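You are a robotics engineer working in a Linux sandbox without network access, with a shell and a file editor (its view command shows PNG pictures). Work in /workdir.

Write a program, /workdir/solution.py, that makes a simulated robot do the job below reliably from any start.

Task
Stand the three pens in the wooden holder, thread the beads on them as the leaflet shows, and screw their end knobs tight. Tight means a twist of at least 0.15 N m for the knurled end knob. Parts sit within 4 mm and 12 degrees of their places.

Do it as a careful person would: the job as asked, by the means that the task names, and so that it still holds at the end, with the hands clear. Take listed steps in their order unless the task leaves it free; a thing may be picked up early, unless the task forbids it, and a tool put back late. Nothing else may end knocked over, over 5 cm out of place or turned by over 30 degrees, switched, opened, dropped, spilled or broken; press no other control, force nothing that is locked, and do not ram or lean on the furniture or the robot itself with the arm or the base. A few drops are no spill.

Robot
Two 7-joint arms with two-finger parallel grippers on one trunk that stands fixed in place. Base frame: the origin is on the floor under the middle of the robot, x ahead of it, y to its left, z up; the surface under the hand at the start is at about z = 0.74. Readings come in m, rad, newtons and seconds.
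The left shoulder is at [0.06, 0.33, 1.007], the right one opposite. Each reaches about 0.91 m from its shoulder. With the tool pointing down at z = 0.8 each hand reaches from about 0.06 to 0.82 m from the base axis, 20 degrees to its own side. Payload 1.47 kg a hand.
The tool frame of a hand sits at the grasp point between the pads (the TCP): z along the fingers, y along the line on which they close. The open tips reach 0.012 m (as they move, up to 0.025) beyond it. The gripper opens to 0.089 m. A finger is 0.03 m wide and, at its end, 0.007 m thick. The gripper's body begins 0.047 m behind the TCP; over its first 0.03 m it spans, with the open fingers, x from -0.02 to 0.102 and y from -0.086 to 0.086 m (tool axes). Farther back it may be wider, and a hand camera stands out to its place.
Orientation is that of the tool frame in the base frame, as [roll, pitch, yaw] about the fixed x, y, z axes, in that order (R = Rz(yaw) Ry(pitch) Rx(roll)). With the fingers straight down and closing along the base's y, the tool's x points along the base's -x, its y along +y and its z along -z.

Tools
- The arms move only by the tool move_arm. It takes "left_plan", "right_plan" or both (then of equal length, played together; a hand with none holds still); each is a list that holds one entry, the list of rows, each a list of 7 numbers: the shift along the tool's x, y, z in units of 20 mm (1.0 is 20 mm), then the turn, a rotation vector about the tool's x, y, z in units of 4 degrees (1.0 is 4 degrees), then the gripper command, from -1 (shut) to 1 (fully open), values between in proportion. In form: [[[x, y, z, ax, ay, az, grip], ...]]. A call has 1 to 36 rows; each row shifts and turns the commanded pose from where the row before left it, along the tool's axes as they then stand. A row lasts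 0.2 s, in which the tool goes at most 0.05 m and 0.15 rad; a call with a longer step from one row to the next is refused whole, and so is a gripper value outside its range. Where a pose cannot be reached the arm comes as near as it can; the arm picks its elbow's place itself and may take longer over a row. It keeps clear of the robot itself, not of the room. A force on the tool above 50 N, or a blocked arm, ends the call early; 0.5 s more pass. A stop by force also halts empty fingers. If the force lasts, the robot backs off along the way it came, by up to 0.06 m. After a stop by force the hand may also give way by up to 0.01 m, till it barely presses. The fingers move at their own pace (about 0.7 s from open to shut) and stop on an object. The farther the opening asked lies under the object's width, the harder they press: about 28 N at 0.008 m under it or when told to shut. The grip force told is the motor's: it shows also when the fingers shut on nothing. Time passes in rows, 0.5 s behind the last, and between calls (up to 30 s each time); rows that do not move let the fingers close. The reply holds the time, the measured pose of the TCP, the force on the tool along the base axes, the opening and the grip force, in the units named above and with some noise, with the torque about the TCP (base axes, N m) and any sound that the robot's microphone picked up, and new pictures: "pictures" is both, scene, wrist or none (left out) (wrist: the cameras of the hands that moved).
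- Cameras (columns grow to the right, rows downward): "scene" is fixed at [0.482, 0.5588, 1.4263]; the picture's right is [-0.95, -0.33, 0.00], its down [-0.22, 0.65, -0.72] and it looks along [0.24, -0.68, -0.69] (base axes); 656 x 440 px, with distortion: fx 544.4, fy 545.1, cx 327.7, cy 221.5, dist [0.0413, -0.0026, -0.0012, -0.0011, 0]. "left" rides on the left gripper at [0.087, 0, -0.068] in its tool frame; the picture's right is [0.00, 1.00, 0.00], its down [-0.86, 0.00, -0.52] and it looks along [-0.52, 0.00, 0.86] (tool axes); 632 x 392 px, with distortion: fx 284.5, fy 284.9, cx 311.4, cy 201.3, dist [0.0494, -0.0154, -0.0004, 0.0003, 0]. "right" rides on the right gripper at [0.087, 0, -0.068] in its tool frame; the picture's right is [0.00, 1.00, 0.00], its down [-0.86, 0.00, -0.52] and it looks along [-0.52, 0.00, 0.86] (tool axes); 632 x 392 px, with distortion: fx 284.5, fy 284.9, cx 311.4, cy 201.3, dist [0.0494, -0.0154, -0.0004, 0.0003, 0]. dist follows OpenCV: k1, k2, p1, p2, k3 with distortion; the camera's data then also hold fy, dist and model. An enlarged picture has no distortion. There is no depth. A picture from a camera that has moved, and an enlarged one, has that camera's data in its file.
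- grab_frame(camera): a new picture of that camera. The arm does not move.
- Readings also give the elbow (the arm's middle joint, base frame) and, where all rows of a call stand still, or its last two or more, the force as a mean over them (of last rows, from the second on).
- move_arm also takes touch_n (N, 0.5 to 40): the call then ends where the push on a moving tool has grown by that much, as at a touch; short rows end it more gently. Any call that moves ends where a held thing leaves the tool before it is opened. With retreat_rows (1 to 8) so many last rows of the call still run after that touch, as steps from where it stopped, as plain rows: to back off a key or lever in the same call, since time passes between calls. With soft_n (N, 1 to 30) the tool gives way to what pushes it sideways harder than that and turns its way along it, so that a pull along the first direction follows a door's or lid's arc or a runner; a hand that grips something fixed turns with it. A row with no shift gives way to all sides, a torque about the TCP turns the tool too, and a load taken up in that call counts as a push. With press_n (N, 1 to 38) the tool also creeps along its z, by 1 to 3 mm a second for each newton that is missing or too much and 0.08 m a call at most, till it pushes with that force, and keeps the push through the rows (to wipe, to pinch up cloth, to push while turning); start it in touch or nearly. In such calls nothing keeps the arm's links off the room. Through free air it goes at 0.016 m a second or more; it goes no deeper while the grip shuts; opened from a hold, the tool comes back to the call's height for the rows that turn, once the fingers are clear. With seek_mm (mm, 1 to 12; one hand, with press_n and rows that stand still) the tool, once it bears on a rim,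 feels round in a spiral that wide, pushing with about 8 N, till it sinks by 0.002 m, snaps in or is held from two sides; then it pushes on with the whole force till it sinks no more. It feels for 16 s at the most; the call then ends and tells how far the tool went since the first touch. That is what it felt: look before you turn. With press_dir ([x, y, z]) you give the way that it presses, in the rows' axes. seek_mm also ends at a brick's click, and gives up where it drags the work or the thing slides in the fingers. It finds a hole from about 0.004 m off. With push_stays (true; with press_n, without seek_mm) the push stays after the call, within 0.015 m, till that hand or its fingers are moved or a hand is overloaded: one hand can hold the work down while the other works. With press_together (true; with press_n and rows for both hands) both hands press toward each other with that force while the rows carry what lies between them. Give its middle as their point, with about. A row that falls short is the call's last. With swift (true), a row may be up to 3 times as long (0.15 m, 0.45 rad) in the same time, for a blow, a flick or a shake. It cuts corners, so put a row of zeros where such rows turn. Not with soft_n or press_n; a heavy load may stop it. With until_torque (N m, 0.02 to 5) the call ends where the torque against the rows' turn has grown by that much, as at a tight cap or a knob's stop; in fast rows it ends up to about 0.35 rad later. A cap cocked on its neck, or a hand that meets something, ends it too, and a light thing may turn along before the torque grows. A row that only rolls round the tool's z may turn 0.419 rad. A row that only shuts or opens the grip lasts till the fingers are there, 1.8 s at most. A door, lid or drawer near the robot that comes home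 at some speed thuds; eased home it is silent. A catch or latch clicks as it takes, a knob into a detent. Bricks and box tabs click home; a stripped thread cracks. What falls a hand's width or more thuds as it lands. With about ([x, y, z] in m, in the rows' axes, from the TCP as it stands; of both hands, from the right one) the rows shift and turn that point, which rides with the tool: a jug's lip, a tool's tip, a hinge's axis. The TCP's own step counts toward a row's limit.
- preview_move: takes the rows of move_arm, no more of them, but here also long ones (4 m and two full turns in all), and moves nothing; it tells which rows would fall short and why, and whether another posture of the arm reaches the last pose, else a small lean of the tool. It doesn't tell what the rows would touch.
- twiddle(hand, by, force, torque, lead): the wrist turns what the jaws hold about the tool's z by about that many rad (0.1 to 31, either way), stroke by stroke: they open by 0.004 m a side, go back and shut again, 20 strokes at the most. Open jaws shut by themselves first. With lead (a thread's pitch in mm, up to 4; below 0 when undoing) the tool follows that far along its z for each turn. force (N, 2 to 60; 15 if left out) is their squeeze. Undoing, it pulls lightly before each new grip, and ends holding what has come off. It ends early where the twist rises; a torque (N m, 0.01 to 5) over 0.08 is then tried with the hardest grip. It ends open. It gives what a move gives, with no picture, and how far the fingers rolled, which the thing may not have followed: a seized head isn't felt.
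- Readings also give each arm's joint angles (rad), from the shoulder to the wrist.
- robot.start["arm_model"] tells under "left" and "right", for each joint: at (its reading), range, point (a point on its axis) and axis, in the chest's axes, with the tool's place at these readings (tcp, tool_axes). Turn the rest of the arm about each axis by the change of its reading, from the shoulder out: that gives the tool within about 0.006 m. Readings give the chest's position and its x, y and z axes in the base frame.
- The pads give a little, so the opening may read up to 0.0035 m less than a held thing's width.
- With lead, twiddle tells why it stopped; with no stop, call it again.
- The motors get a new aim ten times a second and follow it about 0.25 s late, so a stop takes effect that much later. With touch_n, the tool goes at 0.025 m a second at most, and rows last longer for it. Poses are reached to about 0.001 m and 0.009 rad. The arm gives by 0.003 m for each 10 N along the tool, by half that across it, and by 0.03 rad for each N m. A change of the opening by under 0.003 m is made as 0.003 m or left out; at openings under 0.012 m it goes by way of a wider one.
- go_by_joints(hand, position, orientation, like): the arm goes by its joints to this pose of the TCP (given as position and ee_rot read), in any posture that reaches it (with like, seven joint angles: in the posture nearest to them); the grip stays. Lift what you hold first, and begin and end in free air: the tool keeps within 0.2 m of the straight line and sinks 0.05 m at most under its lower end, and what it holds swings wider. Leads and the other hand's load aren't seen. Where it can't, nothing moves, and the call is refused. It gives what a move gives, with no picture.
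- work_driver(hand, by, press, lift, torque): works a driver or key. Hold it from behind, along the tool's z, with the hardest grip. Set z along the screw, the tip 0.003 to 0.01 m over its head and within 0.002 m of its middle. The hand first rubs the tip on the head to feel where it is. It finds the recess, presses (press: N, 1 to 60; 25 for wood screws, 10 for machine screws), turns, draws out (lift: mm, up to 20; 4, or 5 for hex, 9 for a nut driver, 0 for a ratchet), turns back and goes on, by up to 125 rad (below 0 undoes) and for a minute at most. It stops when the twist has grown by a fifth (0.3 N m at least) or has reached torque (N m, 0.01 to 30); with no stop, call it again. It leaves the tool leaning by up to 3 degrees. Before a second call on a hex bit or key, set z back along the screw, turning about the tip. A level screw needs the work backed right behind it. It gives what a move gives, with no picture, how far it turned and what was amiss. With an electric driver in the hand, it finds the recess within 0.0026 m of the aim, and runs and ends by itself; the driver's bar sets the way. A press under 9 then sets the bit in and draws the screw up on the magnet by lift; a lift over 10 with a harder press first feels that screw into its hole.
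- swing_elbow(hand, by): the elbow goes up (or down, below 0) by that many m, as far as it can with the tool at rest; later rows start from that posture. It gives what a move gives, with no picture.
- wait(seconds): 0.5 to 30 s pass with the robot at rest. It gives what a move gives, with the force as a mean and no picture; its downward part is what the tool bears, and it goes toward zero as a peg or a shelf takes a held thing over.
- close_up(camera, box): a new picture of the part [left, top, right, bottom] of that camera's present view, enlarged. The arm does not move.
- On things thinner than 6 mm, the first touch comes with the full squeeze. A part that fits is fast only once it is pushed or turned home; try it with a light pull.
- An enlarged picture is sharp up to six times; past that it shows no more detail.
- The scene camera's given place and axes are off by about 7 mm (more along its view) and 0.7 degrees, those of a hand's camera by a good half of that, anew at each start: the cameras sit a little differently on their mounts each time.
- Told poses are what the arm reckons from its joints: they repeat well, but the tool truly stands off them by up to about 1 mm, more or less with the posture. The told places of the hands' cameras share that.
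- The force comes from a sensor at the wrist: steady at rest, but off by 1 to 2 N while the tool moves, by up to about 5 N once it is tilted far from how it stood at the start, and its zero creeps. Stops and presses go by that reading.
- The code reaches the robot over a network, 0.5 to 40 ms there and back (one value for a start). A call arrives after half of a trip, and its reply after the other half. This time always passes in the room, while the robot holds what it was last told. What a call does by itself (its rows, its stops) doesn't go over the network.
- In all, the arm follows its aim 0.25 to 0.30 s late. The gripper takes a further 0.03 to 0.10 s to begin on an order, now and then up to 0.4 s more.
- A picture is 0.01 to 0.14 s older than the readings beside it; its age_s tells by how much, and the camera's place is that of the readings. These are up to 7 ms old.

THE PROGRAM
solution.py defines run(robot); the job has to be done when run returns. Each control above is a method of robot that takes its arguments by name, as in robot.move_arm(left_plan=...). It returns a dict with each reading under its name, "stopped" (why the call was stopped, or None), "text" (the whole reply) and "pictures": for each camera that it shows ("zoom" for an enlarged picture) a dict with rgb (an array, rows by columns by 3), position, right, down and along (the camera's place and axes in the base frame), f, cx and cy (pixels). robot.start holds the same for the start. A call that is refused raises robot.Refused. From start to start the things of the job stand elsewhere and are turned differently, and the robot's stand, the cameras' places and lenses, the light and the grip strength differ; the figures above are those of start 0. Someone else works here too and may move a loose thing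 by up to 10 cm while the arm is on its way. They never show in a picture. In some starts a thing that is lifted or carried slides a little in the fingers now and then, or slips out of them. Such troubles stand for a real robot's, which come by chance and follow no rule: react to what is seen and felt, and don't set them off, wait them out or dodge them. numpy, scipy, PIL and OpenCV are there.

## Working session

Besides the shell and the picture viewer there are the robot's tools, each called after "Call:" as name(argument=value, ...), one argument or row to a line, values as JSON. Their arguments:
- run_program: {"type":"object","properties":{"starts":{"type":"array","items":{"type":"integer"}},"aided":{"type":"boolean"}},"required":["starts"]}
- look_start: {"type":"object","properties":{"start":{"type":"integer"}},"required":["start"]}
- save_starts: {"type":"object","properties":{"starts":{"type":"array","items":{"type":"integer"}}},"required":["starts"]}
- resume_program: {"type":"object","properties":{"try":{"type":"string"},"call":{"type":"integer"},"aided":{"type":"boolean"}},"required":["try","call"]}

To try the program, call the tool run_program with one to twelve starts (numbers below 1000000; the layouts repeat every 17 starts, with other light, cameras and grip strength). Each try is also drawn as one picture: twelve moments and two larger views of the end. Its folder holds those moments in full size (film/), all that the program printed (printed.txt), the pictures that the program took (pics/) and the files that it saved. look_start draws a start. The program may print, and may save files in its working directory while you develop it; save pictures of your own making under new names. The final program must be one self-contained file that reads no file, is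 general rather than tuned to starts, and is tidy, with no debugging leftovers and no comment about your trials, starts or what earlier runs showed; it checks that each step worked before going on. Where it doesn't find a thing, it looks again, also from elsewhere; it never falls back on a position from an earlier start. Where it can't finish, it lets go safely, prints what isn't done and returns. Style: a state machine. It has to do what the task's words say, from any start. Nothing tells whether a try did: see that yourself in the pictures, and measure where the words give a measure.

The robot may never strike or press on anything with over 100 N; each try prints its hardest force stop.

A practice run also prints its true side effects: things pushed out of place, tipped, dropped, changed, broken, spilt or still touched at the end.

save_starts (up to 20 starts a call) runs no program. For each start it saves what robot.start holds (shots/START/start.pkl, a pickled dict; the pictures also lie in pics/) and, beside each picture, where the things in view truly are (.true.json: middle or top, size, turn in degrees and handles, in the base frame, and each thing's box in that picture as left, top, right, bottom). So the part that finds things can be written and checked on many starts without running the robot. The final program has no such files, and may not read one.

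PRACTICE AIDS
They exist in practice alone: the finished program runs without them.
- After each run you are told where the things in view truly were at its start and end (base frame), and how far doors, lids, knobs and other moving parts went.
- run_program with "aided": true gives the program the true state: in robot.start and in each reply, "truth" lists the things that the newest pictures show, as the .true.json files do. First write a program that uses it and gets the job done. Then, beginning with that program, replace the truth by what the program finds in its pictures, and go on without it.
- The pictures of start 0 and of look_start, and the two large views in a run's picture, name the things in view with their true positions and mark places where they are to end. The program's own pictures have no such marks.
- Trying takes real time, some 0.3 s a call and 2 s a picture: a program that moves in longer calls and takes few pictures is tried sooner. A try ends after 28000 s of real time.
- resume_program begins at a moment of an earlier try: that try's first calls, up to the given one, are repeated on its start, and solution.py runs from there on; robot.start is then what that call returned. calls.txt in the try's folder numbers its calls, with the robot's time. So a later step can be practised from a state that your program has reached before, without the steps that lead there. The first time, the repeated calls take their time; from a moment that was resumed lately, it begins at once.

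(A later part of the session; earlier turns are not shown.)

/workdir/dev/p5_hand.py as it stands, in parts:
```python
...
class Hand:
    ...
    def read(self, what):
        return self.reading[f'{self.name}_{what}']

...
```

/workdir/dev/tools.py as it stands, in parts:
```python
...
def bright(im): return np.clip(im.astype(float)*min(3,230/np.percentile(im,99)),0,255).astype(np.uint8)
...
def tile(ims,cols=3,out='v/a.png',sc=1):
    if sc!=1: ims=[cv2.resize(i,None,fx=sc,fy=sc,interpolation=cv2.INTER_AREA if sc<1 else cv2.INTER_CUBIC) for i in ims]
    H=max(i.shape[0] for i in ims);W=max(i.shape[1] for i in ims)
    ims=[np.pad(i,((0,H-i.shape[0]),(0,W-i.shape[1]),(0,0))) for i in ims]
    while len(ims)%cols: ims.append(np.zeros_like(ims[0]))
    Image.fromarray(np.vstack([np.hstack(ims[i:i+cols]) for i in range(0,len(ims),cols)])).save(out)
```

```bash
cd /workdir; ls; ls dev runs; wc -l dev/*.py; cat dev/p1_geom.py
```

```text
dev
mont.py
pics
runs
shots
solution.py
start0
tile.py
tilelog.py
v
dev:
a1.py
a2.py
base0.py
e1.py
e2.py
e3.py
e4.py
e5.py
e6.py
e7.py
k1.py
k2.py
kin.py
p1_geom.py
p2_view.py
p5_hand.py
rec.py
tools.py

runs:
002_start12
003_start4
004_start4
005_start4
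006_start4
007_start4
008_start4
009_start4
010_start0
010_start23
010_start46
   13 dev/a1.py
   35 dev/a2.py
   61 dev/base0.py
   35 dev/e1.py
   25 dev/e2.py
   34 dev/e3.py
   45 dev/e4.py
   18 dev/e5.py
   27 dev/e6.py
   60 dev/e7.py
   12 dev/k1.py
   21 dev/k2.py
   48 dev/kin.py
  103 dev/p1_geom.py
  247 dev/p2_view.py
  150 dev/p5_hand.py
   17 dev/rec.py
   17 dev/tools.py
  968 total
"""Beaded pens: stand three pens in the holder, thread the beads, screw the knobs tight.

All lengths are in metres and all angles in radians, in the robot's base frame.
"""
import itertools

import cv2
import numpy as np
from scipy.optimize import least_squares
from scipy.spatial.transform import Rotation

MM = 0.001
DEG = np.pi / 180
UP = np.array([0.0, 0.0, 1.0])


# ------------------------------------------------------------------ geometry

def unit(v):
    v = np.asarray(v, float)
    return v / np.maximum(np.linalg.norm(v, axis=-1, keepdims=True), 1e-12)


def norm(v):
    return float(np.linalg.norm(v))


def wrap(angle, period=2 * np.pi):
    return (angle + period / 2) % period - period / 2


def heading(yaw):
    return np.array([np.cos(yaw), np.sin(yaw), 0.0])


def bearing(v):
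    return float(np.arctan2(v[1], v[0]))


def at_height(point, z):
    return np.array([point[0], point[1], z])


def angle_between(a, b):
    return float(np.arccos(np.clip(unit(a) @ unit(b), -1, 1)))


def turn(rotvec):
    return cv2.Rodrigues(np.asarray(rotvec, float))[0]


def rotvec(matrix):
    return Rotation.from_matrix(matrix).as_rotvec()


def frame_along(axis, hint=(1.0, 0.0, 0.0)):
    """Axes whose z is `axis` and whose x is as near to `hint` as can be."""
    z = unit(axis)
    y = np.cross(z, hint)
    if norm(y) < 1e-3:
        y = np.cross(z, np.roll(hint, 1))
    y = unit(y)
    return np.column_stack([np.cross(y, z), y, z])


def tool_axes(azimuth, pitch=0.0):
    """Fingers down with the camera towards `azimuth`, then raised that way by `pitch`."""
    return frame_along(-UP, heading(azimuth)) @ turn([0, pitch, 0])


class Pose:
    """A place `p` and axes `R`; a part's z is its own axis."""

    def __init__(self, p, R=np.eye(3)):
        self.p = np.array(p, float)
        self.R = np.array(R, float)

    @property
    def axis(self):
        return self.R[:, 2]

    def __call__(self, local):
        return np.asarray(local, float) @ self.R.T + self.p

    def __mul__(self, other):
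        return Pose(self(other.p), self.R @ other.R)

    def inverse(self):
        return Pose(-self.R.T @ self.p, self.R.T)

    def local(self, points):
        return (np.asarray(points, float) - self.p) @ self.R

    def shifted(self, by):
        return Pose(self.p + by, self.R)

    def nudged(self, x):
        """Moved by x[:3] and turned by x[3:6], both in its own axes."""
        return Pose(self(x[:3]), self.R @ turn(x[3:6]))


def upright(point, yaw=0.0):
    return Pose(point, turn(UP * yaw))
```

```bash
cd /workdir; cat dev/p2_view.py
```

```text
# ------------------------------------------------------------------ pictures

CAMERA_MOUNT = Pose([0.087, 0.0, -0.068], frame_along([-0.517, 0.0, 0.856], [0.0, 1.0, 0.0]))
COLOUR_MIX = np.array([[0.33, 0.34, 0.33], [1.1, -1.1, 0.0], [0.45, 0.45, -0.9]], np.float32)


class View:
    """One picture; `fix` is how the camera truly sits relative to its told place."""

    def __init__(self, picture, fix=Pose([0, 0, 0]), mount=CAMERA_MOUNT):
        self.rgb = np.asarray(picture['rgb'])
        axes = np.column_stack([picture['right'], picture['down'], picture['along']])
        self.told = Pose(picture['position'], Rotation.from_matrix(axes).as_matrix())
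        self.pose = self.told * fix
        self.tool = self.told * mount.inverse()
        self.focal = np.array([picture['f'], picture.get('fy', picture['f'])], float)
        self.centre = np.array([picture['cx'], picture['cy']], float)
        self.dist = np.array(picture.get('dist', np.zeros(5)), float)
        self.size = np.array(self.rgb.shape[1::-1])
        self.floor = 0.12 * float(np.percentile(self.rgb[::4, ::4], 90)) + 2
        self._blurred = {}

    @property
    def eye(self):
        return self.pose.p

    def pixels(self, local):
        depth = np.maximum(local[..., 2], 1e-3)
        x = np.clip(local[..., 0] / depth, -2, 2)
        y = np.clip(local[..., 1] / depth, -2, 2)
        k1, k2, p1, p2, _ = self.dist
        r2 = x * x + y * y
        gain = 1 + k1 * r2 + k2 * r2 * r2
        u = x * gain + 2 * p1 * x * y + p2 * (r2 + 2 * x * x)
        v = y * gain + 2 * p2 * x * y + p1 * (r2 + 2 * y * y)
        return np.stack([u, v], -1) * self.focal + self.centre

    def project(self, points):
        return self.pixels(self.pose.local(points))

    def inside(self, uv, margin=2):
        return np.all((uv >= margin) & (uv <= self.size - 1 - margin), axis=-1)

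    def ray(self, uv):
        uv = np.asarray(uv, float)
        local = np.r_[(uv - self.centre) / self.focal, 1.0]
        for _ in range(8):
            local[:2] += (uv - self.pixels(local)) / self.focal * 0.9
        return unit(self.pose.R @ local)

    def on_level(self, uv, z):
        ray = self.ray(uv)
        return self.eye + ray * (z - self.eye[2]) / ray[2]

    def scale(self, point):
        """Pixels per metre at that point."""
        return self.focal[0] / max(self.pose.local(point)[2], 0.01)

    def blurred(self, blur):
        if blur not in self._blurred:
            self._blurred[blur] = cv2.GaussianBlur(self.rgb.astype(np.float32), (0, 0), blur)
        return self._blurred[blur]

    def tones(self, blur):
        """Log brightness and two log colour ratios."""
        return np.log(self.blurred(blur) + self.floor) @ COLOUR_MIX.T

    def colours(self, points):
        uv = self.project(points)
        return sample(self.blurred(1.1), uv[None])[0][self.inside(uv)]


def sample(image, uv, border=cv2.BORDER_REPLICATE):
    uv = uv.astype(np.float32)
    return cv2.remap(image, uv[..., 0], uv[..., 1], cv2.INTER_LINEAR, borderMode=border)


class Plan:
    """A picture redrawn as a map of the level plane at height z."""

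    def __init__(self, view, z, low, high, step=MM):
        self.view, self.z, self.step = view, z, step
        self.low = np.array(low[:2], float)
        x, y = np.meshgrid(np.arange(low[0], high[0], step), np.arange(low[1], high[1], step))
        self.points = np.stack([x, y, np.full_like(x, z)], -1)
        self.uv = view.project(self.points)
        self.seen = view.inside(self.uv)
        self.rgb = sample(view.rgb, self.uv, cv2.BORDER_CONSTANT).astype(np.float32)

    def point(self, column_row):
        return np.r_[self.low + np.asarray(column_row) * self.step, self.z]

    def cells(self, points):
        return (np.asarray(points)[..., :2] - self.low) / self.step


# ------------------------------------------------------------------ outlines
# An outline is a list of edges in a part's own axes. An edge is (name, points, tangents).

def line(name, a, b, count):
    a, b = np.array(a, float), np.array(b, float)
    share = (np.arange(count)[:, None] + 0.5) / count
    return name, a + share * (b - a), np.tile(unit(b - a), (count, 1))


def ring(name, radius, z, count, start=0.0, span=2 * np.pi):
    a = start + span * (np.arange(count) + 0.5) / count
    points = np.column_stack([radius * np.cos(a), radius * np.sin(a), np.full(count, z)])
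    return name, points, np.column_stack([-np.sin(a), np.cos(a), np.zeros(count)])


def only(edge, keep):
    return edge[0], edge[1][keep], edge[2][keep]


def moved(edge, pose):
    return edge[0], pose(edge[1]), edge[2] @ pose.R.T


def flanks(name, radius, z0, z1, eye, count):
    """The two sides of a cylinder as seen from `eye`."""
    swing = np.arccos(min(radius / max(norm(eye[:2]), 1e-6), 1.0))
    sides = [radius * heading(bearing(eye) + sign * swing) for sign in (1, -1)]
    return [line(name, sides[0] + UP * z0, sides[0] + UP * z1, count),
            line(name, sides[1] + UP * z1, sides[1] + UP * z0, count)]


def hexagon(flats, z=0.0):
    return np.array([flats / np.sqrt(3) * heading((30 + 60 * k) * DEG) + UP * z for k in range(6)])


class Trace:
    """A part's outline as it falls in one view."""

    def __init__(self, view, outline, pose, hidden=None):
        edges = [e for e in outline(pose.local(view.eye)) if len(e[1])]
        self.view = view
        names = np.concatenate([[e[0]] * len(e[1]) for e in edges])
        local = np.vstack([e[1] for e in edges])
        tangents = np.vstack([e[2] for e in edges])
        uv = view.project(pose(local))
        along = unit(view.project(pose(local + 0.1 * MM * tangents)) - uv)
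        keep = view.inside(uv, 4)
        if hidden is not None:
            keep &= ~hidden(view, pose(local))
        self.names, self.local, self.uv, self.along = names[keep], local[keep], uv[keep], along[keep]
        self.across = self.along[:, ::-1] * [1, -1]

    def slopes(self, pose):
        """How each point's pixel moves with the six ways of nudging the pose."""
        return np.stack([(self.view.project(pose.nudged(step)(self.local)) - self.uv) / 1e-5
                         for step in 1e-5 * np.eye(6)], -1)

    def edges(self, reach, blur):
        """For each point the nearby edge: its offset in pixels and its strength."""
        offsets = np.arange(-reach - 1, reach + 1.01, 0.5)
        lines = self.uv[:, None] + offsets[:, None] * self.across[:, None]
        image = self.view.blurred(blur)
        profile = np.mean([sample(image, lines + shift * blur * self.along[:, None])
                           for shift in (-3, -1.5, 0, 1.5, 3)], 0)
        profile = (profile / (profile.mean(1, keepdims=True) + self.view.floor)) @ COLOUR_MIX.T
        strength = np.linalg.norm(profile[:, 2:] - profile[:, :-2], axis=-1) * blur
        offsets = offsets[1:-1]
        left, mid, right = strength[:, :-2], strength[:, 1:-1], strength[:, 2:]
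        worth = (mid > left) * (mid >= right) * mid / (mid + 0.03)
        worth = worth * np.exp(-0.5 * (offsets[1:-1] / (0.8 * reach)) ** 2)
        rows, best = np.arange(len(mid)), worth.argmax(1)
        a, b, c = left[rows, best], mid[rows, best], right[rows, best]
        fine = np.clip(0.25 * (a - c) / np.minimum(a - 2 * b + c, -1e-9), -0.5, 0.5)
        return offsets[1:-1][best] + fine, b * (worth[rows, best] > 0)

    def match_map(self, reach, shrink):
        """How well the outline matches for each shift of it in the picture."""
        tones = cv2.resize(self.view.tones(0.6 + 0.5 * shrink), None, fx=1 / shrink, fy=1 / shrink,
                           interpolation=cv2.INTER_AREA)
        gx, gy = cv2.Sobel(tones, cv2.CV_32F, 1, 0) / 8, cv2.Sobel(tones, cv2.CV_32F, 0, 1) / 8
        xx, yy, xy = (gx * gx).sum(-1), (gy * gy).sum(-1), (gx * gy).sum(-1)
        damp = xx + yy + 2 * np.median(xx + yy) + 1e-5
        n = int(np.ceil(reach / shrink))
        cos2, sin2 = np.pad((xx - yy) / damp, n + 1), np.pad(2 * xy / damp, n + 1)
        total = np.zeros((2 * n + 1, 2 * n + 1), np.float32)
        cells = np.round((self.uv + 0.5) / shrink - 0.5).astype(int) + 1
        for (u, v), (a, b) in zip(cells, self.across):
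            window = np.s_[v:v + 2 * n + 1, u:u + 2 * n + 1]
            total += np.float32(a * a - b * b) * cos2[window] + np.float32(2 * a * b) * sin2[window]
        return total / max(len(cells), 1), (np.arange(2 * n + 1) - n) * shrink


def search(view, outline, pose, spread, reach, hidden=None):
    """Slide the outline over the picture by up to `reach`; gives the best pose and its match."""
    trace = Trace(view, outline, pose, hidden)
    if len(trace.uv) < 8:
        return pose, 0.0
    pixels = reach * view.scale(pose(trace.local.mean(0)))
    total, shifts = trace.match_map(pixels, int(np.clip(round(view.scale(pose.p) * 0.15 * MM), 1, 3)))
    total -= 0.03 * (shifts[:, None] ** 2 + shifts ** 2) / pixels ** 2
    row, column = np.unravel_index(total.argmax(), total.shape)
    slopes = trace.slopes(pose).reshape(-1, 6) * spread
    wanted = np.tile([shifts[column], shifts[row]], len(trace.uv))
    step = np.linalg.solve(slopes.T @ slopes + len(wanted) * 0.3 * np.eye(6), slopes.T @ wanted)
    return pose.nudged(step * spread), float(total.max())


class Fit:
    """A part's pose refined on the edges in one or more views.

    `spread` is how far the pose may be from `prior` in each of its six ways, and `support` the
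    share of each named edge that was found where the fitted outline has it.
    """

    def __init__(self, views, outline, pose, spread, hidden=None, prior=None, reaches=(7, 4, 3, 2)):
        prior = prior or pose
        spread = np.asarray(spread, float)
        self.pose, self.support, self.share = pose, {}, 0.0
        for reach in reaches:
            rows, offsets, weights, names = [], [], [], []
            for view in views:
                trace = Trace(view, outline, self.pose, hidden)
                if len(trace.uv):
                    offset, strength = trace.edges(reach, 1.5 if reach > 4 else 1.1)
                    rows.append(np.einsum('ni,nij->nj', trace.across, trace.slopes(self.pose)))
                    offsets.append(offset)
                    weights.append(strength ** 2 / (strength ** 2 + 0.02 ** 2))
                    names.append(trace.names)
            if not rows:
                return
            rows, offsets = np.vstack(rows) * spread, np.concatenate(offsets)
            weights, names = np.concatenate(weights), np.concatenate(names)
            drift = self.pose.inverse() * prior
            pull = np.r_[drift.p, rotvec(drift.R)] / spread
            step = np.zeros(6)
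            for width in (reach, 0.5 * reach, 0.3 * reach, 0.3 * reach, 0.3 * reach):
                w = weights / (1 + ((offsets - rows @ step) / width) ** 2) ** 2
                step = np.linalg.solve(rows.T @ (rows * w[:, None]) + np.eye(6), rows.T @ (offsets * w) + pull)
            self.pose = self.pose.nudged(step * spread)
        self.misses = offsets - rows @ step
        self.names = names
        good = (np.abs(self.misses) < 1.2) & (weights > 0.2)
        self.support = {name: float(good[names == name].mean()) for name in set(names)}
        self.share = float(good.mean())


def spread(x, y, z, tilt, spin):
    """How unsure a pose is: millimetres along its axes, degrees of tilt and of spin."""
    return np.array([x * MM, y * MM, z * MM, tilt * DEG, tilt * DEG, spin * DEG])
```

```bash
cd /workdir; cat dev/p5_hand.py; cat dev/rec.py; cat dev/tools.py; cat dev/e7.py
```

```text
# ------------------------------------------------------------------ a hand

FULL_OPENING = 0.0889
MAX_ROWS = 36
ARM_LENGTH = 0.649      # shoulder to wrist, stretched
WRIST_BACK = 0.247      # from the TCP back to the wrist, along the tool
WRIST_ASIDE = 0.076     # and across the tool


class Trouble(Exception):
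    """A step did not go as planned; the state machine looks again and starts it anew."""


class Hand:
    """One arm with its gripper and camera."""

    def __init__(self, robot, name):
        self.robot, self.name = robot, name
        self.side = 1 if name == 'left' else -1
        start = robot.start
        chest = Pose(start['chest position'], np.transpose(start['chest axes']))
        self.shoulder = chest(start['arm_model'][name]['point'][0])
        self.reading = start
        self.aim = self.pose
        self.opening = FULL_OPENING
        self.blank = View(start['pictures'][name])
        self.mount_samples = []
        self.fix = Pose([0, 0, 0])
        self.view_of(start['pictures'][name])

    # readings

    def read(self, what):
        return self.reading[f'{self.name}_{what}']

    @property
    def pose(self):
        return Pose(self.read('position'), Rotation.from_euler('xyz', self.read('ee_rot')).as_matrix())

    @property
    def width(self):
        return self.read('grip_width')

    @property
    def force(self):
        return np.array(self.read('contact_force'), float)

    def call(self, control, **arguments):
        try:
            self.reading = getattr(self.robot, control)(**arguments)
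        except self.robot.Refused as refusal:
            raise Trouble(f'{control} was refused: {refusal}')
        return self.reading['stopped']

    # camera

    @property
    def mount(self):
        mean = np.mean(self.mount_samples, 0)
        return CAMERA_MOUNT.nudged(mean)

    def view_of(self, picture):
        if len(self.mount_samples) < 25:
            seen = (self.pose * CAMERA_MOUNT).inverse() * View(picture).told
            self.mount_samples.append(np.r_[seen.p, rotvec(seen.R)])
        return View(picture, self.fix, self.mount)

    def look(self, point=None, span=None):
        """A picture; with `point`, enlarged so that it is about `span` high around that point."""
        if point is None:
            return self.view_of(self.robot.grab_frame(camera=self.name)['pictures'][self.name])
        local = (self.pose * self.mount * self.fix).local(point)
        size = self.blank.size
        zoom = np.clip(size[1] * max(local[2], 0.02) / (self.blank.focal[1] * span), 1.05, 6)
        half = np.round(size / zoom / 2)
        middle = np.clip(np.round(self.blank.pixels(local)), half, size - half)
        box = [int(v) for v in np.r_[middle - half, middle + half]]
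        return self.view_of(self.robot.close_up(camera=self.name, box=box)['pictures']['zoom'])

    def viewpoint(self, point, azimuth, pitch, distance, right=0.0, down=-0.25):
        """The tool pose that shows `point` at that distance and that place in the picture."""
        axes = tool_axes(azimuth, pitch)
        return Pose(point - axes @ CAMERA_MOUNT(np.array([right, down, 1.0]) * distance), axes)

    # reach

    def stretch(self, pose):
        """The length of arm that this pose needs."""
        to_shoulder = pose.local(self.shoulder) + [0, 0, WRIST_BACK]
        return float(np.hypot(to_shoulder[2], norm(to_shoulder[:2]) - WRIST_ASIDE))

    def azimuth(self, pose):
        """The camera's side, counted so that the last joint never passes its end."""
        outward = bearing(pose([0, 0, -WRIST_BACK / 2]) - self.shoulder)
        return outward + wrap(bearing(np.cross(pose.R[:, 1], -UP)) - outward)

    def twist(self, pose):
        return self.azimuth(pose) - bearing(pose([0, 0, -WRIST_BACK / 2]) - self.shoulder)

    def can_reach(self, pose, spare=8 * MM):
        return self.stretch(pose) < ARM_LENGTH - spare and abs(self.twist(pose)) < 150 * DEG

    # motion

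    def path(self, start, end, step):
        """Poses from `start` to `end`, one for each row."""
        a0, a1 = self.azimuth(start), self.azimuth(end)
        lean0, lean1 = turn(-UP * a0) @ start.R, turn(-UP * a1) @ end.R
        lean = rotvec(lean0.T @ lean1)
        count = max(1, int(np.ceil(max(norm(end.p - start.p) / step, np.hypot(a1 - a0, norm(lean)) / 0.12))))
        return [Pose(start.p + t * (end.p - start.p), turn(UP * (a0 + t * (a1 - a0))) @ lean0 @ turn(t * lean))
                for t in np.arange(1, count + 1) / count]

    def send(self, steps, **options):
        grip = float(np.clip(2 * self.opening / FULL_OPENING - 1, -1, 1))
        rows = [[float(v) for v in np.r_[step.p / 0.02, rotvec(step.R) / (4 * DEG), grip]] for step in steps]
        return self.call('move_arm', **{f'{self.name}_plan': [rows]}, **options)

    def move(self, *stops, step=0.035, settle=1, **options):
        """Go through the poses; gives the reason if the move was stopped on the way."""
        poses = [self.aim]
        for stop in stops:
            poses += self.path(poses[-1], stop, step)
        poses += poses[-1:] * settle
        for first in range(0, len(poses) - 1, MAX_ROWS):
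            batch = poses[first:first + MAX_ROWS + 1]
            stopped = self.send([a.inverse() * b for a, b in zip(batch, batch[1:])], **options)
            error = batch[-1].inverse() * self.pose
            astray = norm(error.p) > 6 * MM or norm(rotvec(error.R)) > 3 * DEG
            if stopped or astray:
                self.aim = self.pose
                return stopped or 'the pose is out of reach'
            self.aim = batch[-1]
        if 'press_n' in options:
            self.aim = self.pose
        elif 'touch_n' not in options:
            self.aim = self.aim.nudged(0.3 * np.r_[error.p, rotvec(error.R)])
        return None

    def go(self, *stops, **options):
        """A move that has to arrive."""
        stopped = self.move(*stops, **options)
        if stopped:
            raise Trouble(f'{self.name} arm: {stopped}')

    def grip(self, opening):
        self.opening = opening
        self.send([Pose([0, 0, 0])])


# ---- dev recorder
import pickle as _pk
class Rec:
    def __init__(s,robot): s._r=robot; s.start=robot.start; s.Refused=robot.Refused; s.log=[]; s.tag=''; s.n=0
    def __getattr__(s,name):
        f=getattr(s._r,name)
        def g(**k):
            r=f(**k); s.n+=1
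            for c,p in (r.get('pictures') or {}).items():
                s.log.append(dict(tag=s.tag,n=s.n,cam=k.get('camera',c),pic=p,truth=r.get('truth')))
            if r.get('stopped'): print('   [call %d %s stopped: %s]'%(s.n,name,r['stopped']))
            elif 'out of reach' in r['text']: print('   [call %d %s]'%(s.n,[l for l in r['text'].split('\n') if 'out of reach' in l]))
            return r
        return g
    def save(s): _pk.dump(dict(start=s.start,log=s.log),open('log.pkl','wb'))
import pickle, glob, sys, json
from PIL import Image
np.set_printoptions(precision=3, suppress=True, linewidth=170)
def bright(im): return np.clip(im.astype(float)*min(3,230/np.percentile(im,99)),0,255).astype(np.uint8)
def draw(view,outline,pose,hidden=None,im=None,col=(0,255,0),text=None):
    im=bright(view.rgb).copy() if im is None else im
    t=Trace(view,outline,pose,hidden)
    for uv,a in zip(t.uv,t.along):
        cv2.line(im,tuple(np.round((uv-1.5*a)*16).astype(int)),tuple(np.round((uv+1.5*a)*16).astype(int)),col,1,cv2.LINE_AA,4)
    if text: cv2.putText(im,text,(3,14),0,0.45,(255,0,0),1)
    return im
def tile(ims,cols=3,out='v/a.png',sc=1):
    if sc!=1: ims=[cv2.resize(i,None,fx=sc,fy=sc,interpolation=cv2.INTER_AREA if sc<1 else cv2.INTER_CUBIC) for i in ims]
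    H=max(i.shape[0] for i in ims);W=max(i.shape[1] for i in ims)
    ims=[np.pad(i,((0,H-i.shape[0]),(0,W-i.shape[1]),(0,0))) for i in ims]
    while len(ims)%cols: ims.append(np.zeros_like(ims[0]))
    Image.fromarray(np.vstack([np.hstack(ims[i:i+cols]) for i in range(0,len(ims),cols)])).save(out)
np.set_printoptions(precision=3, suppress=True, linewidth=160)
def run(robot):
    robot=Rec(robot)
    try: collect(robot)
    finally: robot.save()
def collect(robot):
    L,R=Hand(robot,'left'),Hand(robot,'right')
    T={}
    def upd(truth):
        T['knobs']=[t for t in truth if 'knob' in t['name']] or T.get('knobs')
        for t in truth: T[t['name']]=t
    upd(robot.start['truth'])
    for h in (L,R):
        robot.tag='near'
        h.go(Pose([0.44,0.2*h.side,1.0],tool_axes(-h.side*90*DEG)),Pose([0.44,0.2*h.side,1.0],tool_axes(-h.side*10*DEG,10*DEG))); h.look()
        robot.tag='fingers'; h.look(h.pose([0,0,0.0]),0.075)
        h.opening=0.02
        robot.tag='survey'
        h.go(Pose([0.60,0.2*h.side,0.98],tool_axes(0,31*DEG))); h.look(); upd(robot.log[-1]['truth'])
        print(h.name,h.read('joint angles'))
    robot.tag='tray'
    L.look(np.array(T['pink bead pen']['centre'])-[0.02,0,0],0.25)
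    R.look(np.mean([T[k]['centre'] for k in('pink round bead','orange round bead')],0),0.2)
    L.opening=0.035;R.opening=0.04
    t=T['teal bead pen']; a=wrap(t['yaw']*DEG,np.pi); c=np.array(t['centre']); robot.tag='pen'
    L.go(L.viewpoint(c,a,20*DEG,0.17)); L.look(c,0.16)
    for t in T['knobs'][:2]:
        c=np.array(t['centre']); robot.tag='knob'
        L.go(L.viewpoint(c,0,0,0.15)); L.look(c,0.035)
    L.go(Pose([0.45,0.25,0.98],tool_axes(-20*DEG)))
    for k in ('red flower bead','white flower bead','yellow round bead','white round bead'):
        c=np.array(T[k]['centre']); robot.tag=k
        R.go(R.viewpoint(c,10*DEG,5*DEG,0.16)); R.look(c,0.04)
    R.go(Pose([0.45,-0.25,0.98],tool_axes(20*DEG)))
    t=T['wooden pen holder']; H=upright(at_height(t['centre'],0.775),t['yaw']*DEG)
    best=None
    for h in (L,R):
        for a in (t['yaw']*DEG,t['yaw']*DEG+np.pi):
            for pitch in (0,15,30,45):
                for sh in (0,0.02,0.04):
                    g=Pose(H.p-sh*heading(a),tool_axes(a,pitch*DEG))
                    if h.can_reach(g.shifted(UP*0.06)) and abs(h.twist(g))<110*DEG:
                        c=pitch/45+sh/0.04+h.stretch(g)*5+abs(h.twist(g))*0.2
                        if best is None or c<best[0]: best=(c,h,g)
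    c,h,g=best; print(h.name,g.p,h.stretch(g),h.twist(g)/DEG)
    h.opening=FULL_OPENING
    h.go(g.shifted(UP*0.06+[-0.03,0,0.03])); robot.tag='holder'; h.look()
    h.go(g.shifted(UP*0.06)); h.go(g,step=0.015); h.grip(0); print(h.width)
    W=np.array([0.46,0.4*H.p[1]+0.02,0.775]); yaw=t['yaw']*DEG; psi=yaw+wrap(30*DEG-yaw,np.pi)
    rel=H.inverse()*g
    h.go(g.shifted(UP*0.015),(upright([0.5,H.p[1],0.79],yaw)*rel),(upright(W,psi)*rel).shifted(UP*0.015),step=0.02)
    h.go(upright(W,psi)*rel,step=0.004); h.grip(FULL_OPENING); h.go(h.aim.shifted(UP*0.08))
    h.go(Pose([0.42,0.27*h.side,0.98],tool_axes(-20*DEG*h.side)))
    C=at_height(W,0.782); robot.tag='cal'
    for h in (L,R):
        s=-h.side; h.opening=0.02
        for az,pitch,d,r,dn in ((30,0,0.30,0,-0.3),(30,0,0.15,0.45,-0.3),(30,0,0.15,-0.45,-0.3),(30,0,0.13,0,-0.2),(120,0,0.15,0,-0.3),(-60,0,0.15,0,-0.3),(90,45,0.17,0,-0.25)):
            h.go(h.viewpoint(C,s*az*DEG,pitch*DEG,d,r,dn),settle=2); h.look(C,0.12)
        h.go(h.aim.shifted(UP*0.05),Pose([0.42,0.27*h.side,0.98],tool_axes(-20*DEG*h.side)))
        print(h.name,h.read('joint angles'),h.mount.p)
```

```bash
cd /workdir; cat > dev/lib.py <<'EOF'
import os,re
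_parts=[f for f in sorted(os.listdir('/workdir/dev')) if re.match(r'p\d_.*\.py$',f)]
for _f in _parts: exec(compile(open('/workdir/dev/'+_f).read(),_f,'exec'))
exec(open('/workdir/dev/tools.py').read())
def load(run): return pickle.load(open(f'/workdir/runs/{run}/log.pkl','rb'))
EOF
cat > dev/show.py <<'EOF'
exec(open('/workdir/dev/lib.py').read())
d=load(sys.argv[1]); cols=int(sys.argv[2]); sc=float(sys.argv[3])
if len(sys.argv)==4:
    for i,e in enumerate(d['log']): print(i,e['tag'],e['n'],e['cam'],e['pic']['rgb'].shape,round(e['pic']['f']))
    sys.exit()
ims=[]
for a in sys.argv[4:]:
    for i in (range(int(a.split('-')[0]),int(a.split('-')[1])+1) if '-' in a else [int(a)]):
        e=d['log'][i]; im=bright(e['pic']['rgb']).copy(); cv2.putText(im,f"{i} {e['tag']} {e['cam']}",(3,18),0,0.6,(255,0,0),2); ims.append(im)
tile(ims,cols,sc=sc)
EOF
python dev/show.py 010_start0 1 1; python dev/show.py 010_start0 3 0.9 0-8
```

```text
0 near 2 left (392, 632, 3) 284
1 fingers 3 left (389, 632, 3) 542
2 survey 5 left (392, 632, 3) 284
3 near 7 right (392, 632, 3) 284
4 fingers 8 right (389, 632, 3) 546
5 survey 10 right (392, 632, 3) 284
6 tray 11 left (389, 632, 3) 513
7 tray 12 right (389, 632, 3) 650
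8 pen 14 left (389, 632, 3) 421
9 knob 16 left (389, 632, 3) 1670
10 knob 18 left (389, 632, 3) 1670
11 red flower bead 21 right (389, 632, 3) 1554
12 white flower bead 23 right (389, 632, 3) 1556
13 yellow round bead 25 right (389, 632, 3) 1554
14 white round bead 27 right (389, 632, 3) 1556
15 holder 30 right (392, 632, 3) 284
16 cal 40 left (389, 632, 3) 983
17 cal 42 left (389, 632, 3) 492
18 cal 44 left (389, 632, 3) 496
19 cal 46 left (389, 632, 3) 426
20 cal 48 left (389, 632, 3) 495
21 cal 50 left (389, 632, 3) 495
22 cal 52 left (389, 632, 3) 557
23 cal 55 right (389, 632, 3) 982
24 cal 57 right (389, 632, 3) 496
25 cal 59 right (389, 632, 3) 496
26 cal 61 right (389, 632, 3) 426
27 cal 63 right (389, 632, 3) 495
28 cal 65 right (389, 632, 3) 491
29 cal 67 right (389, 632, 3) 557
```

View /workdir/v/a.png

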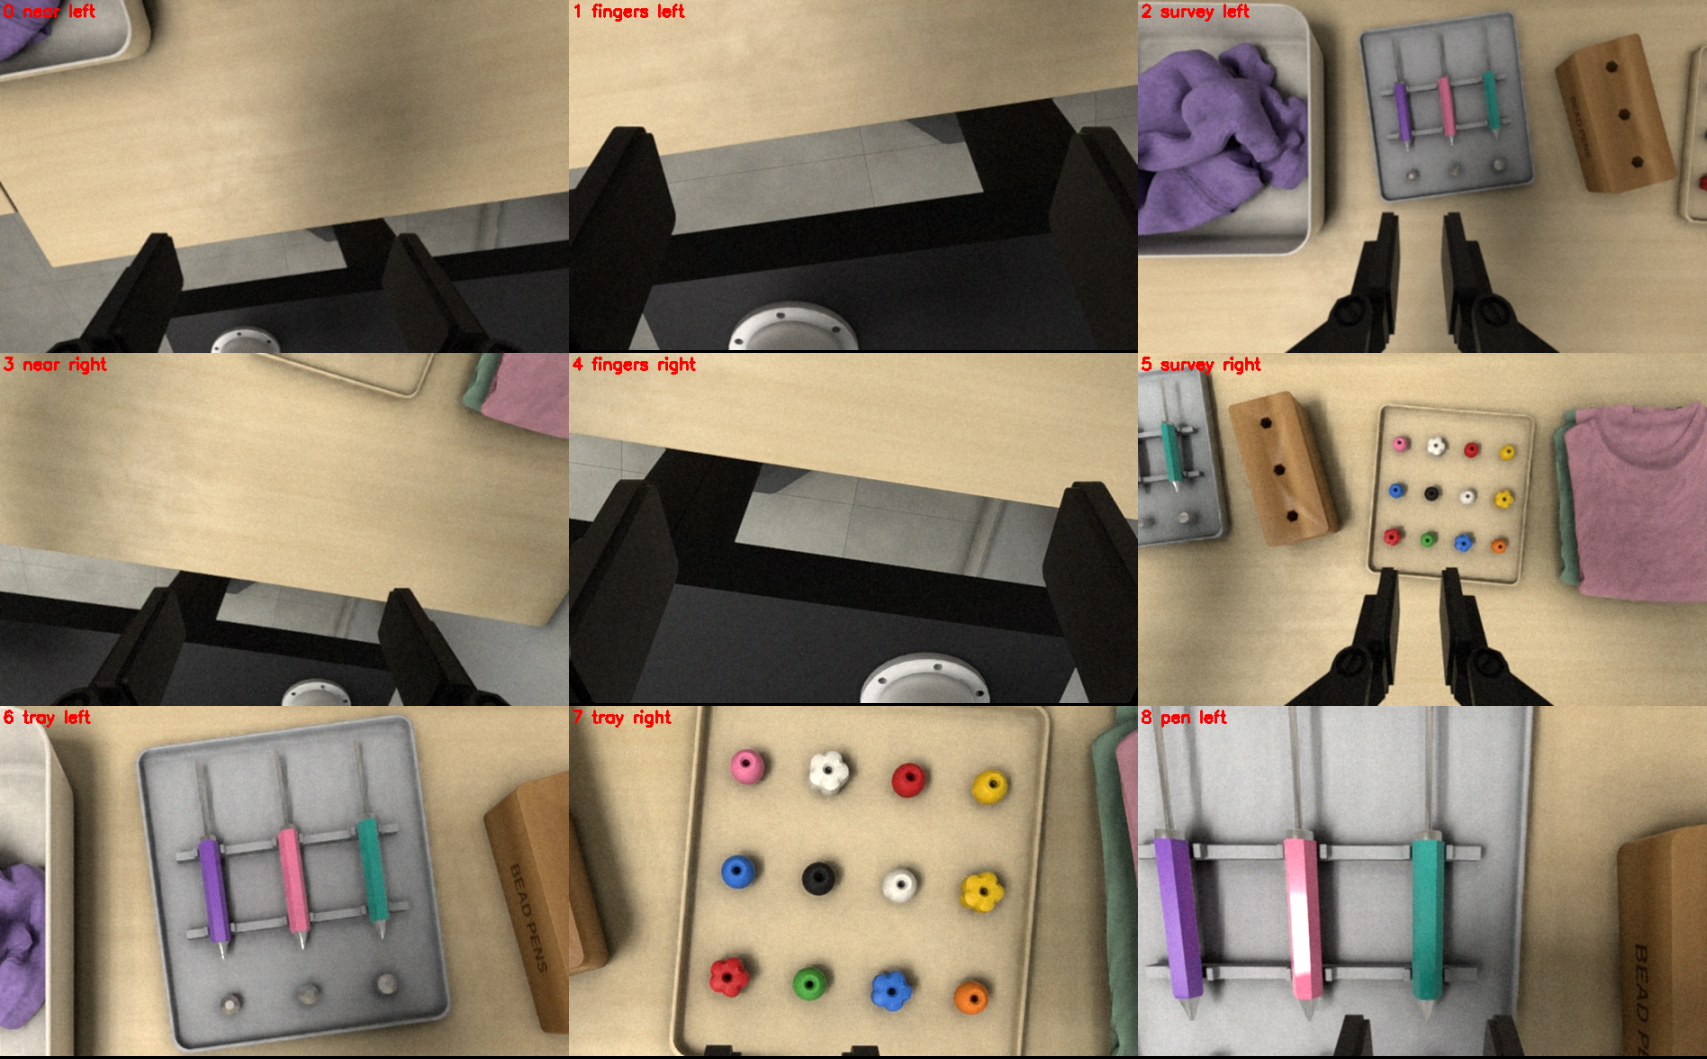

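```bash
cd /workdir; python dev/show.py 010_start0 4 0.7 9-22 25 29
```

```text
(no output)
```

View /workdir/v/a.png

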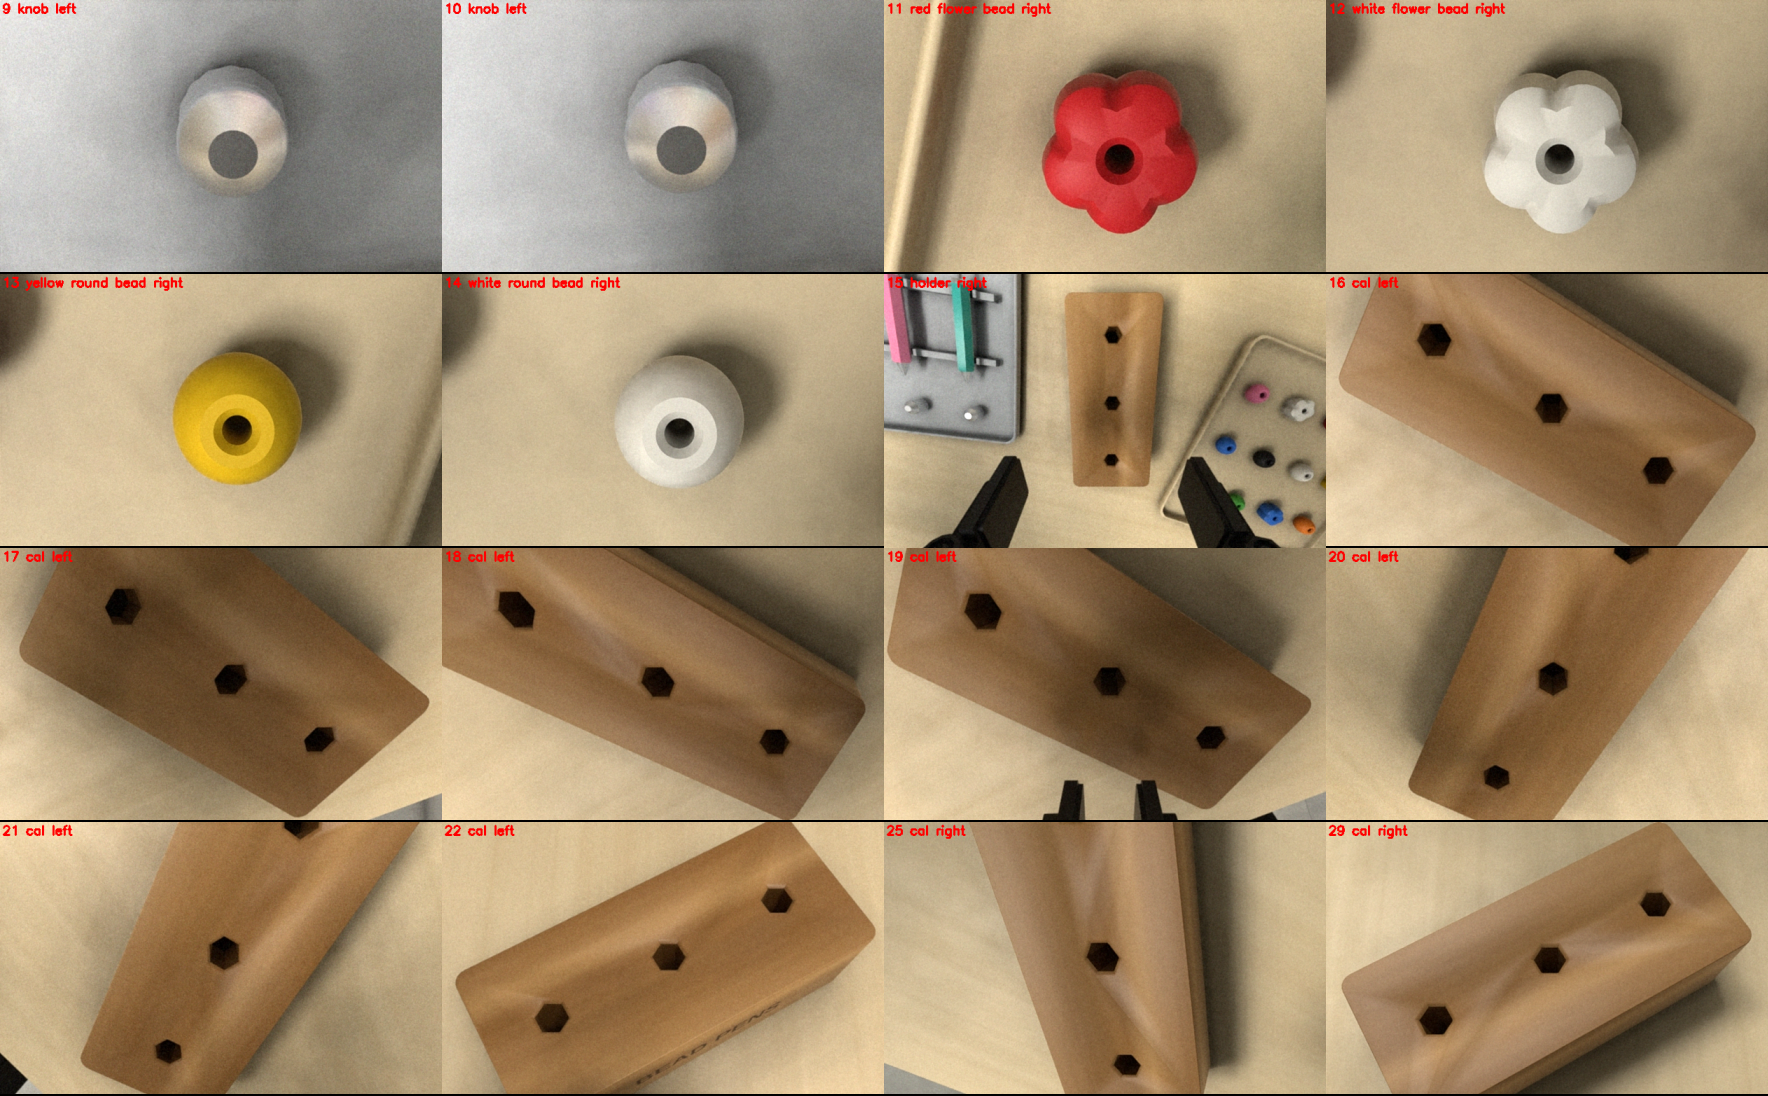

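```bash
cd /workdir; cat > dev/t1.py <<'EOF'
exec(open('/workdir/dev/lib.py').read())
ims=[]
for run in ('010_start0','010_start46'):
    d=load(run)
    for i in (18,19,22,25):
        im=d['log'][i]['pic']['rgb']; h,w=im.shape[:2]
        ims.append(cv2.resize((np.clip(im[h//2-50:h//2+50,w//2-50:w//2+50]/160.,0,1)**0.6*255).astype(np.uint8),None,fx=4,fy=4,interpolation=cv2.INTER_CUBIC))
tile(ims,4)
EOF
python dev/t1.py; ls runs/002_start12/pics runs/003_start4/pics | head -50; cat runs/010_start46/printed.txt | head -40
```

```text
runs/002_start12/pics:
000_left.json
000_left.png
000_right.json
000_right.png
000_scene.json
000_scene.png
001_zoom.json
001_zoom.png
002_zoom.json
002_zoom.png
003_zoom.json
003_zoom.png
004_zoom.json
004_zoom.png
005_zoom.json
005_zoom.png
006_zoom.json
006_zoom.png
007_zoom.json
007_zoom.png
008_zoom.json
008_zoom.png
009_zoom.json
009_zoom.png

runs/003_start4/pics:
000_left.json
000_left.png
000_right.json
000_right.png
000_scene.json
000_scene.png
003_left.json
003_left.png
006_left.json
006_left.png
007_zoom.json
007_zoom.png
008_zoom.json
008_zoom.png
009_zoom.json
009_zoom.png
010_zoom.json
010_zoom.png
012_zoom.json
012_zoom.png
014_left.json
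014_left.png
015_zoom.json
left [0.396, -0.016, -0.143, 2.231, -0.323, 0.422, 0.511]
right [-2.185, 0.023, 2.442, 2.227, -0.347, 0.431, 0.532]
right [ 0.779 -0.081  0.775] 0.6324113530839542 32.18396784122422
0.0747
left [-1.958, 0.593, 2.279, 2.34, -0.459, 1.248, 0.222] [ 0.085  0.001 -0.065]
right [-1.841, 0.672, 2.206, 2.33, -0.545, 1.299, 0.297] [ 0.087  0.001 -0.068]
```

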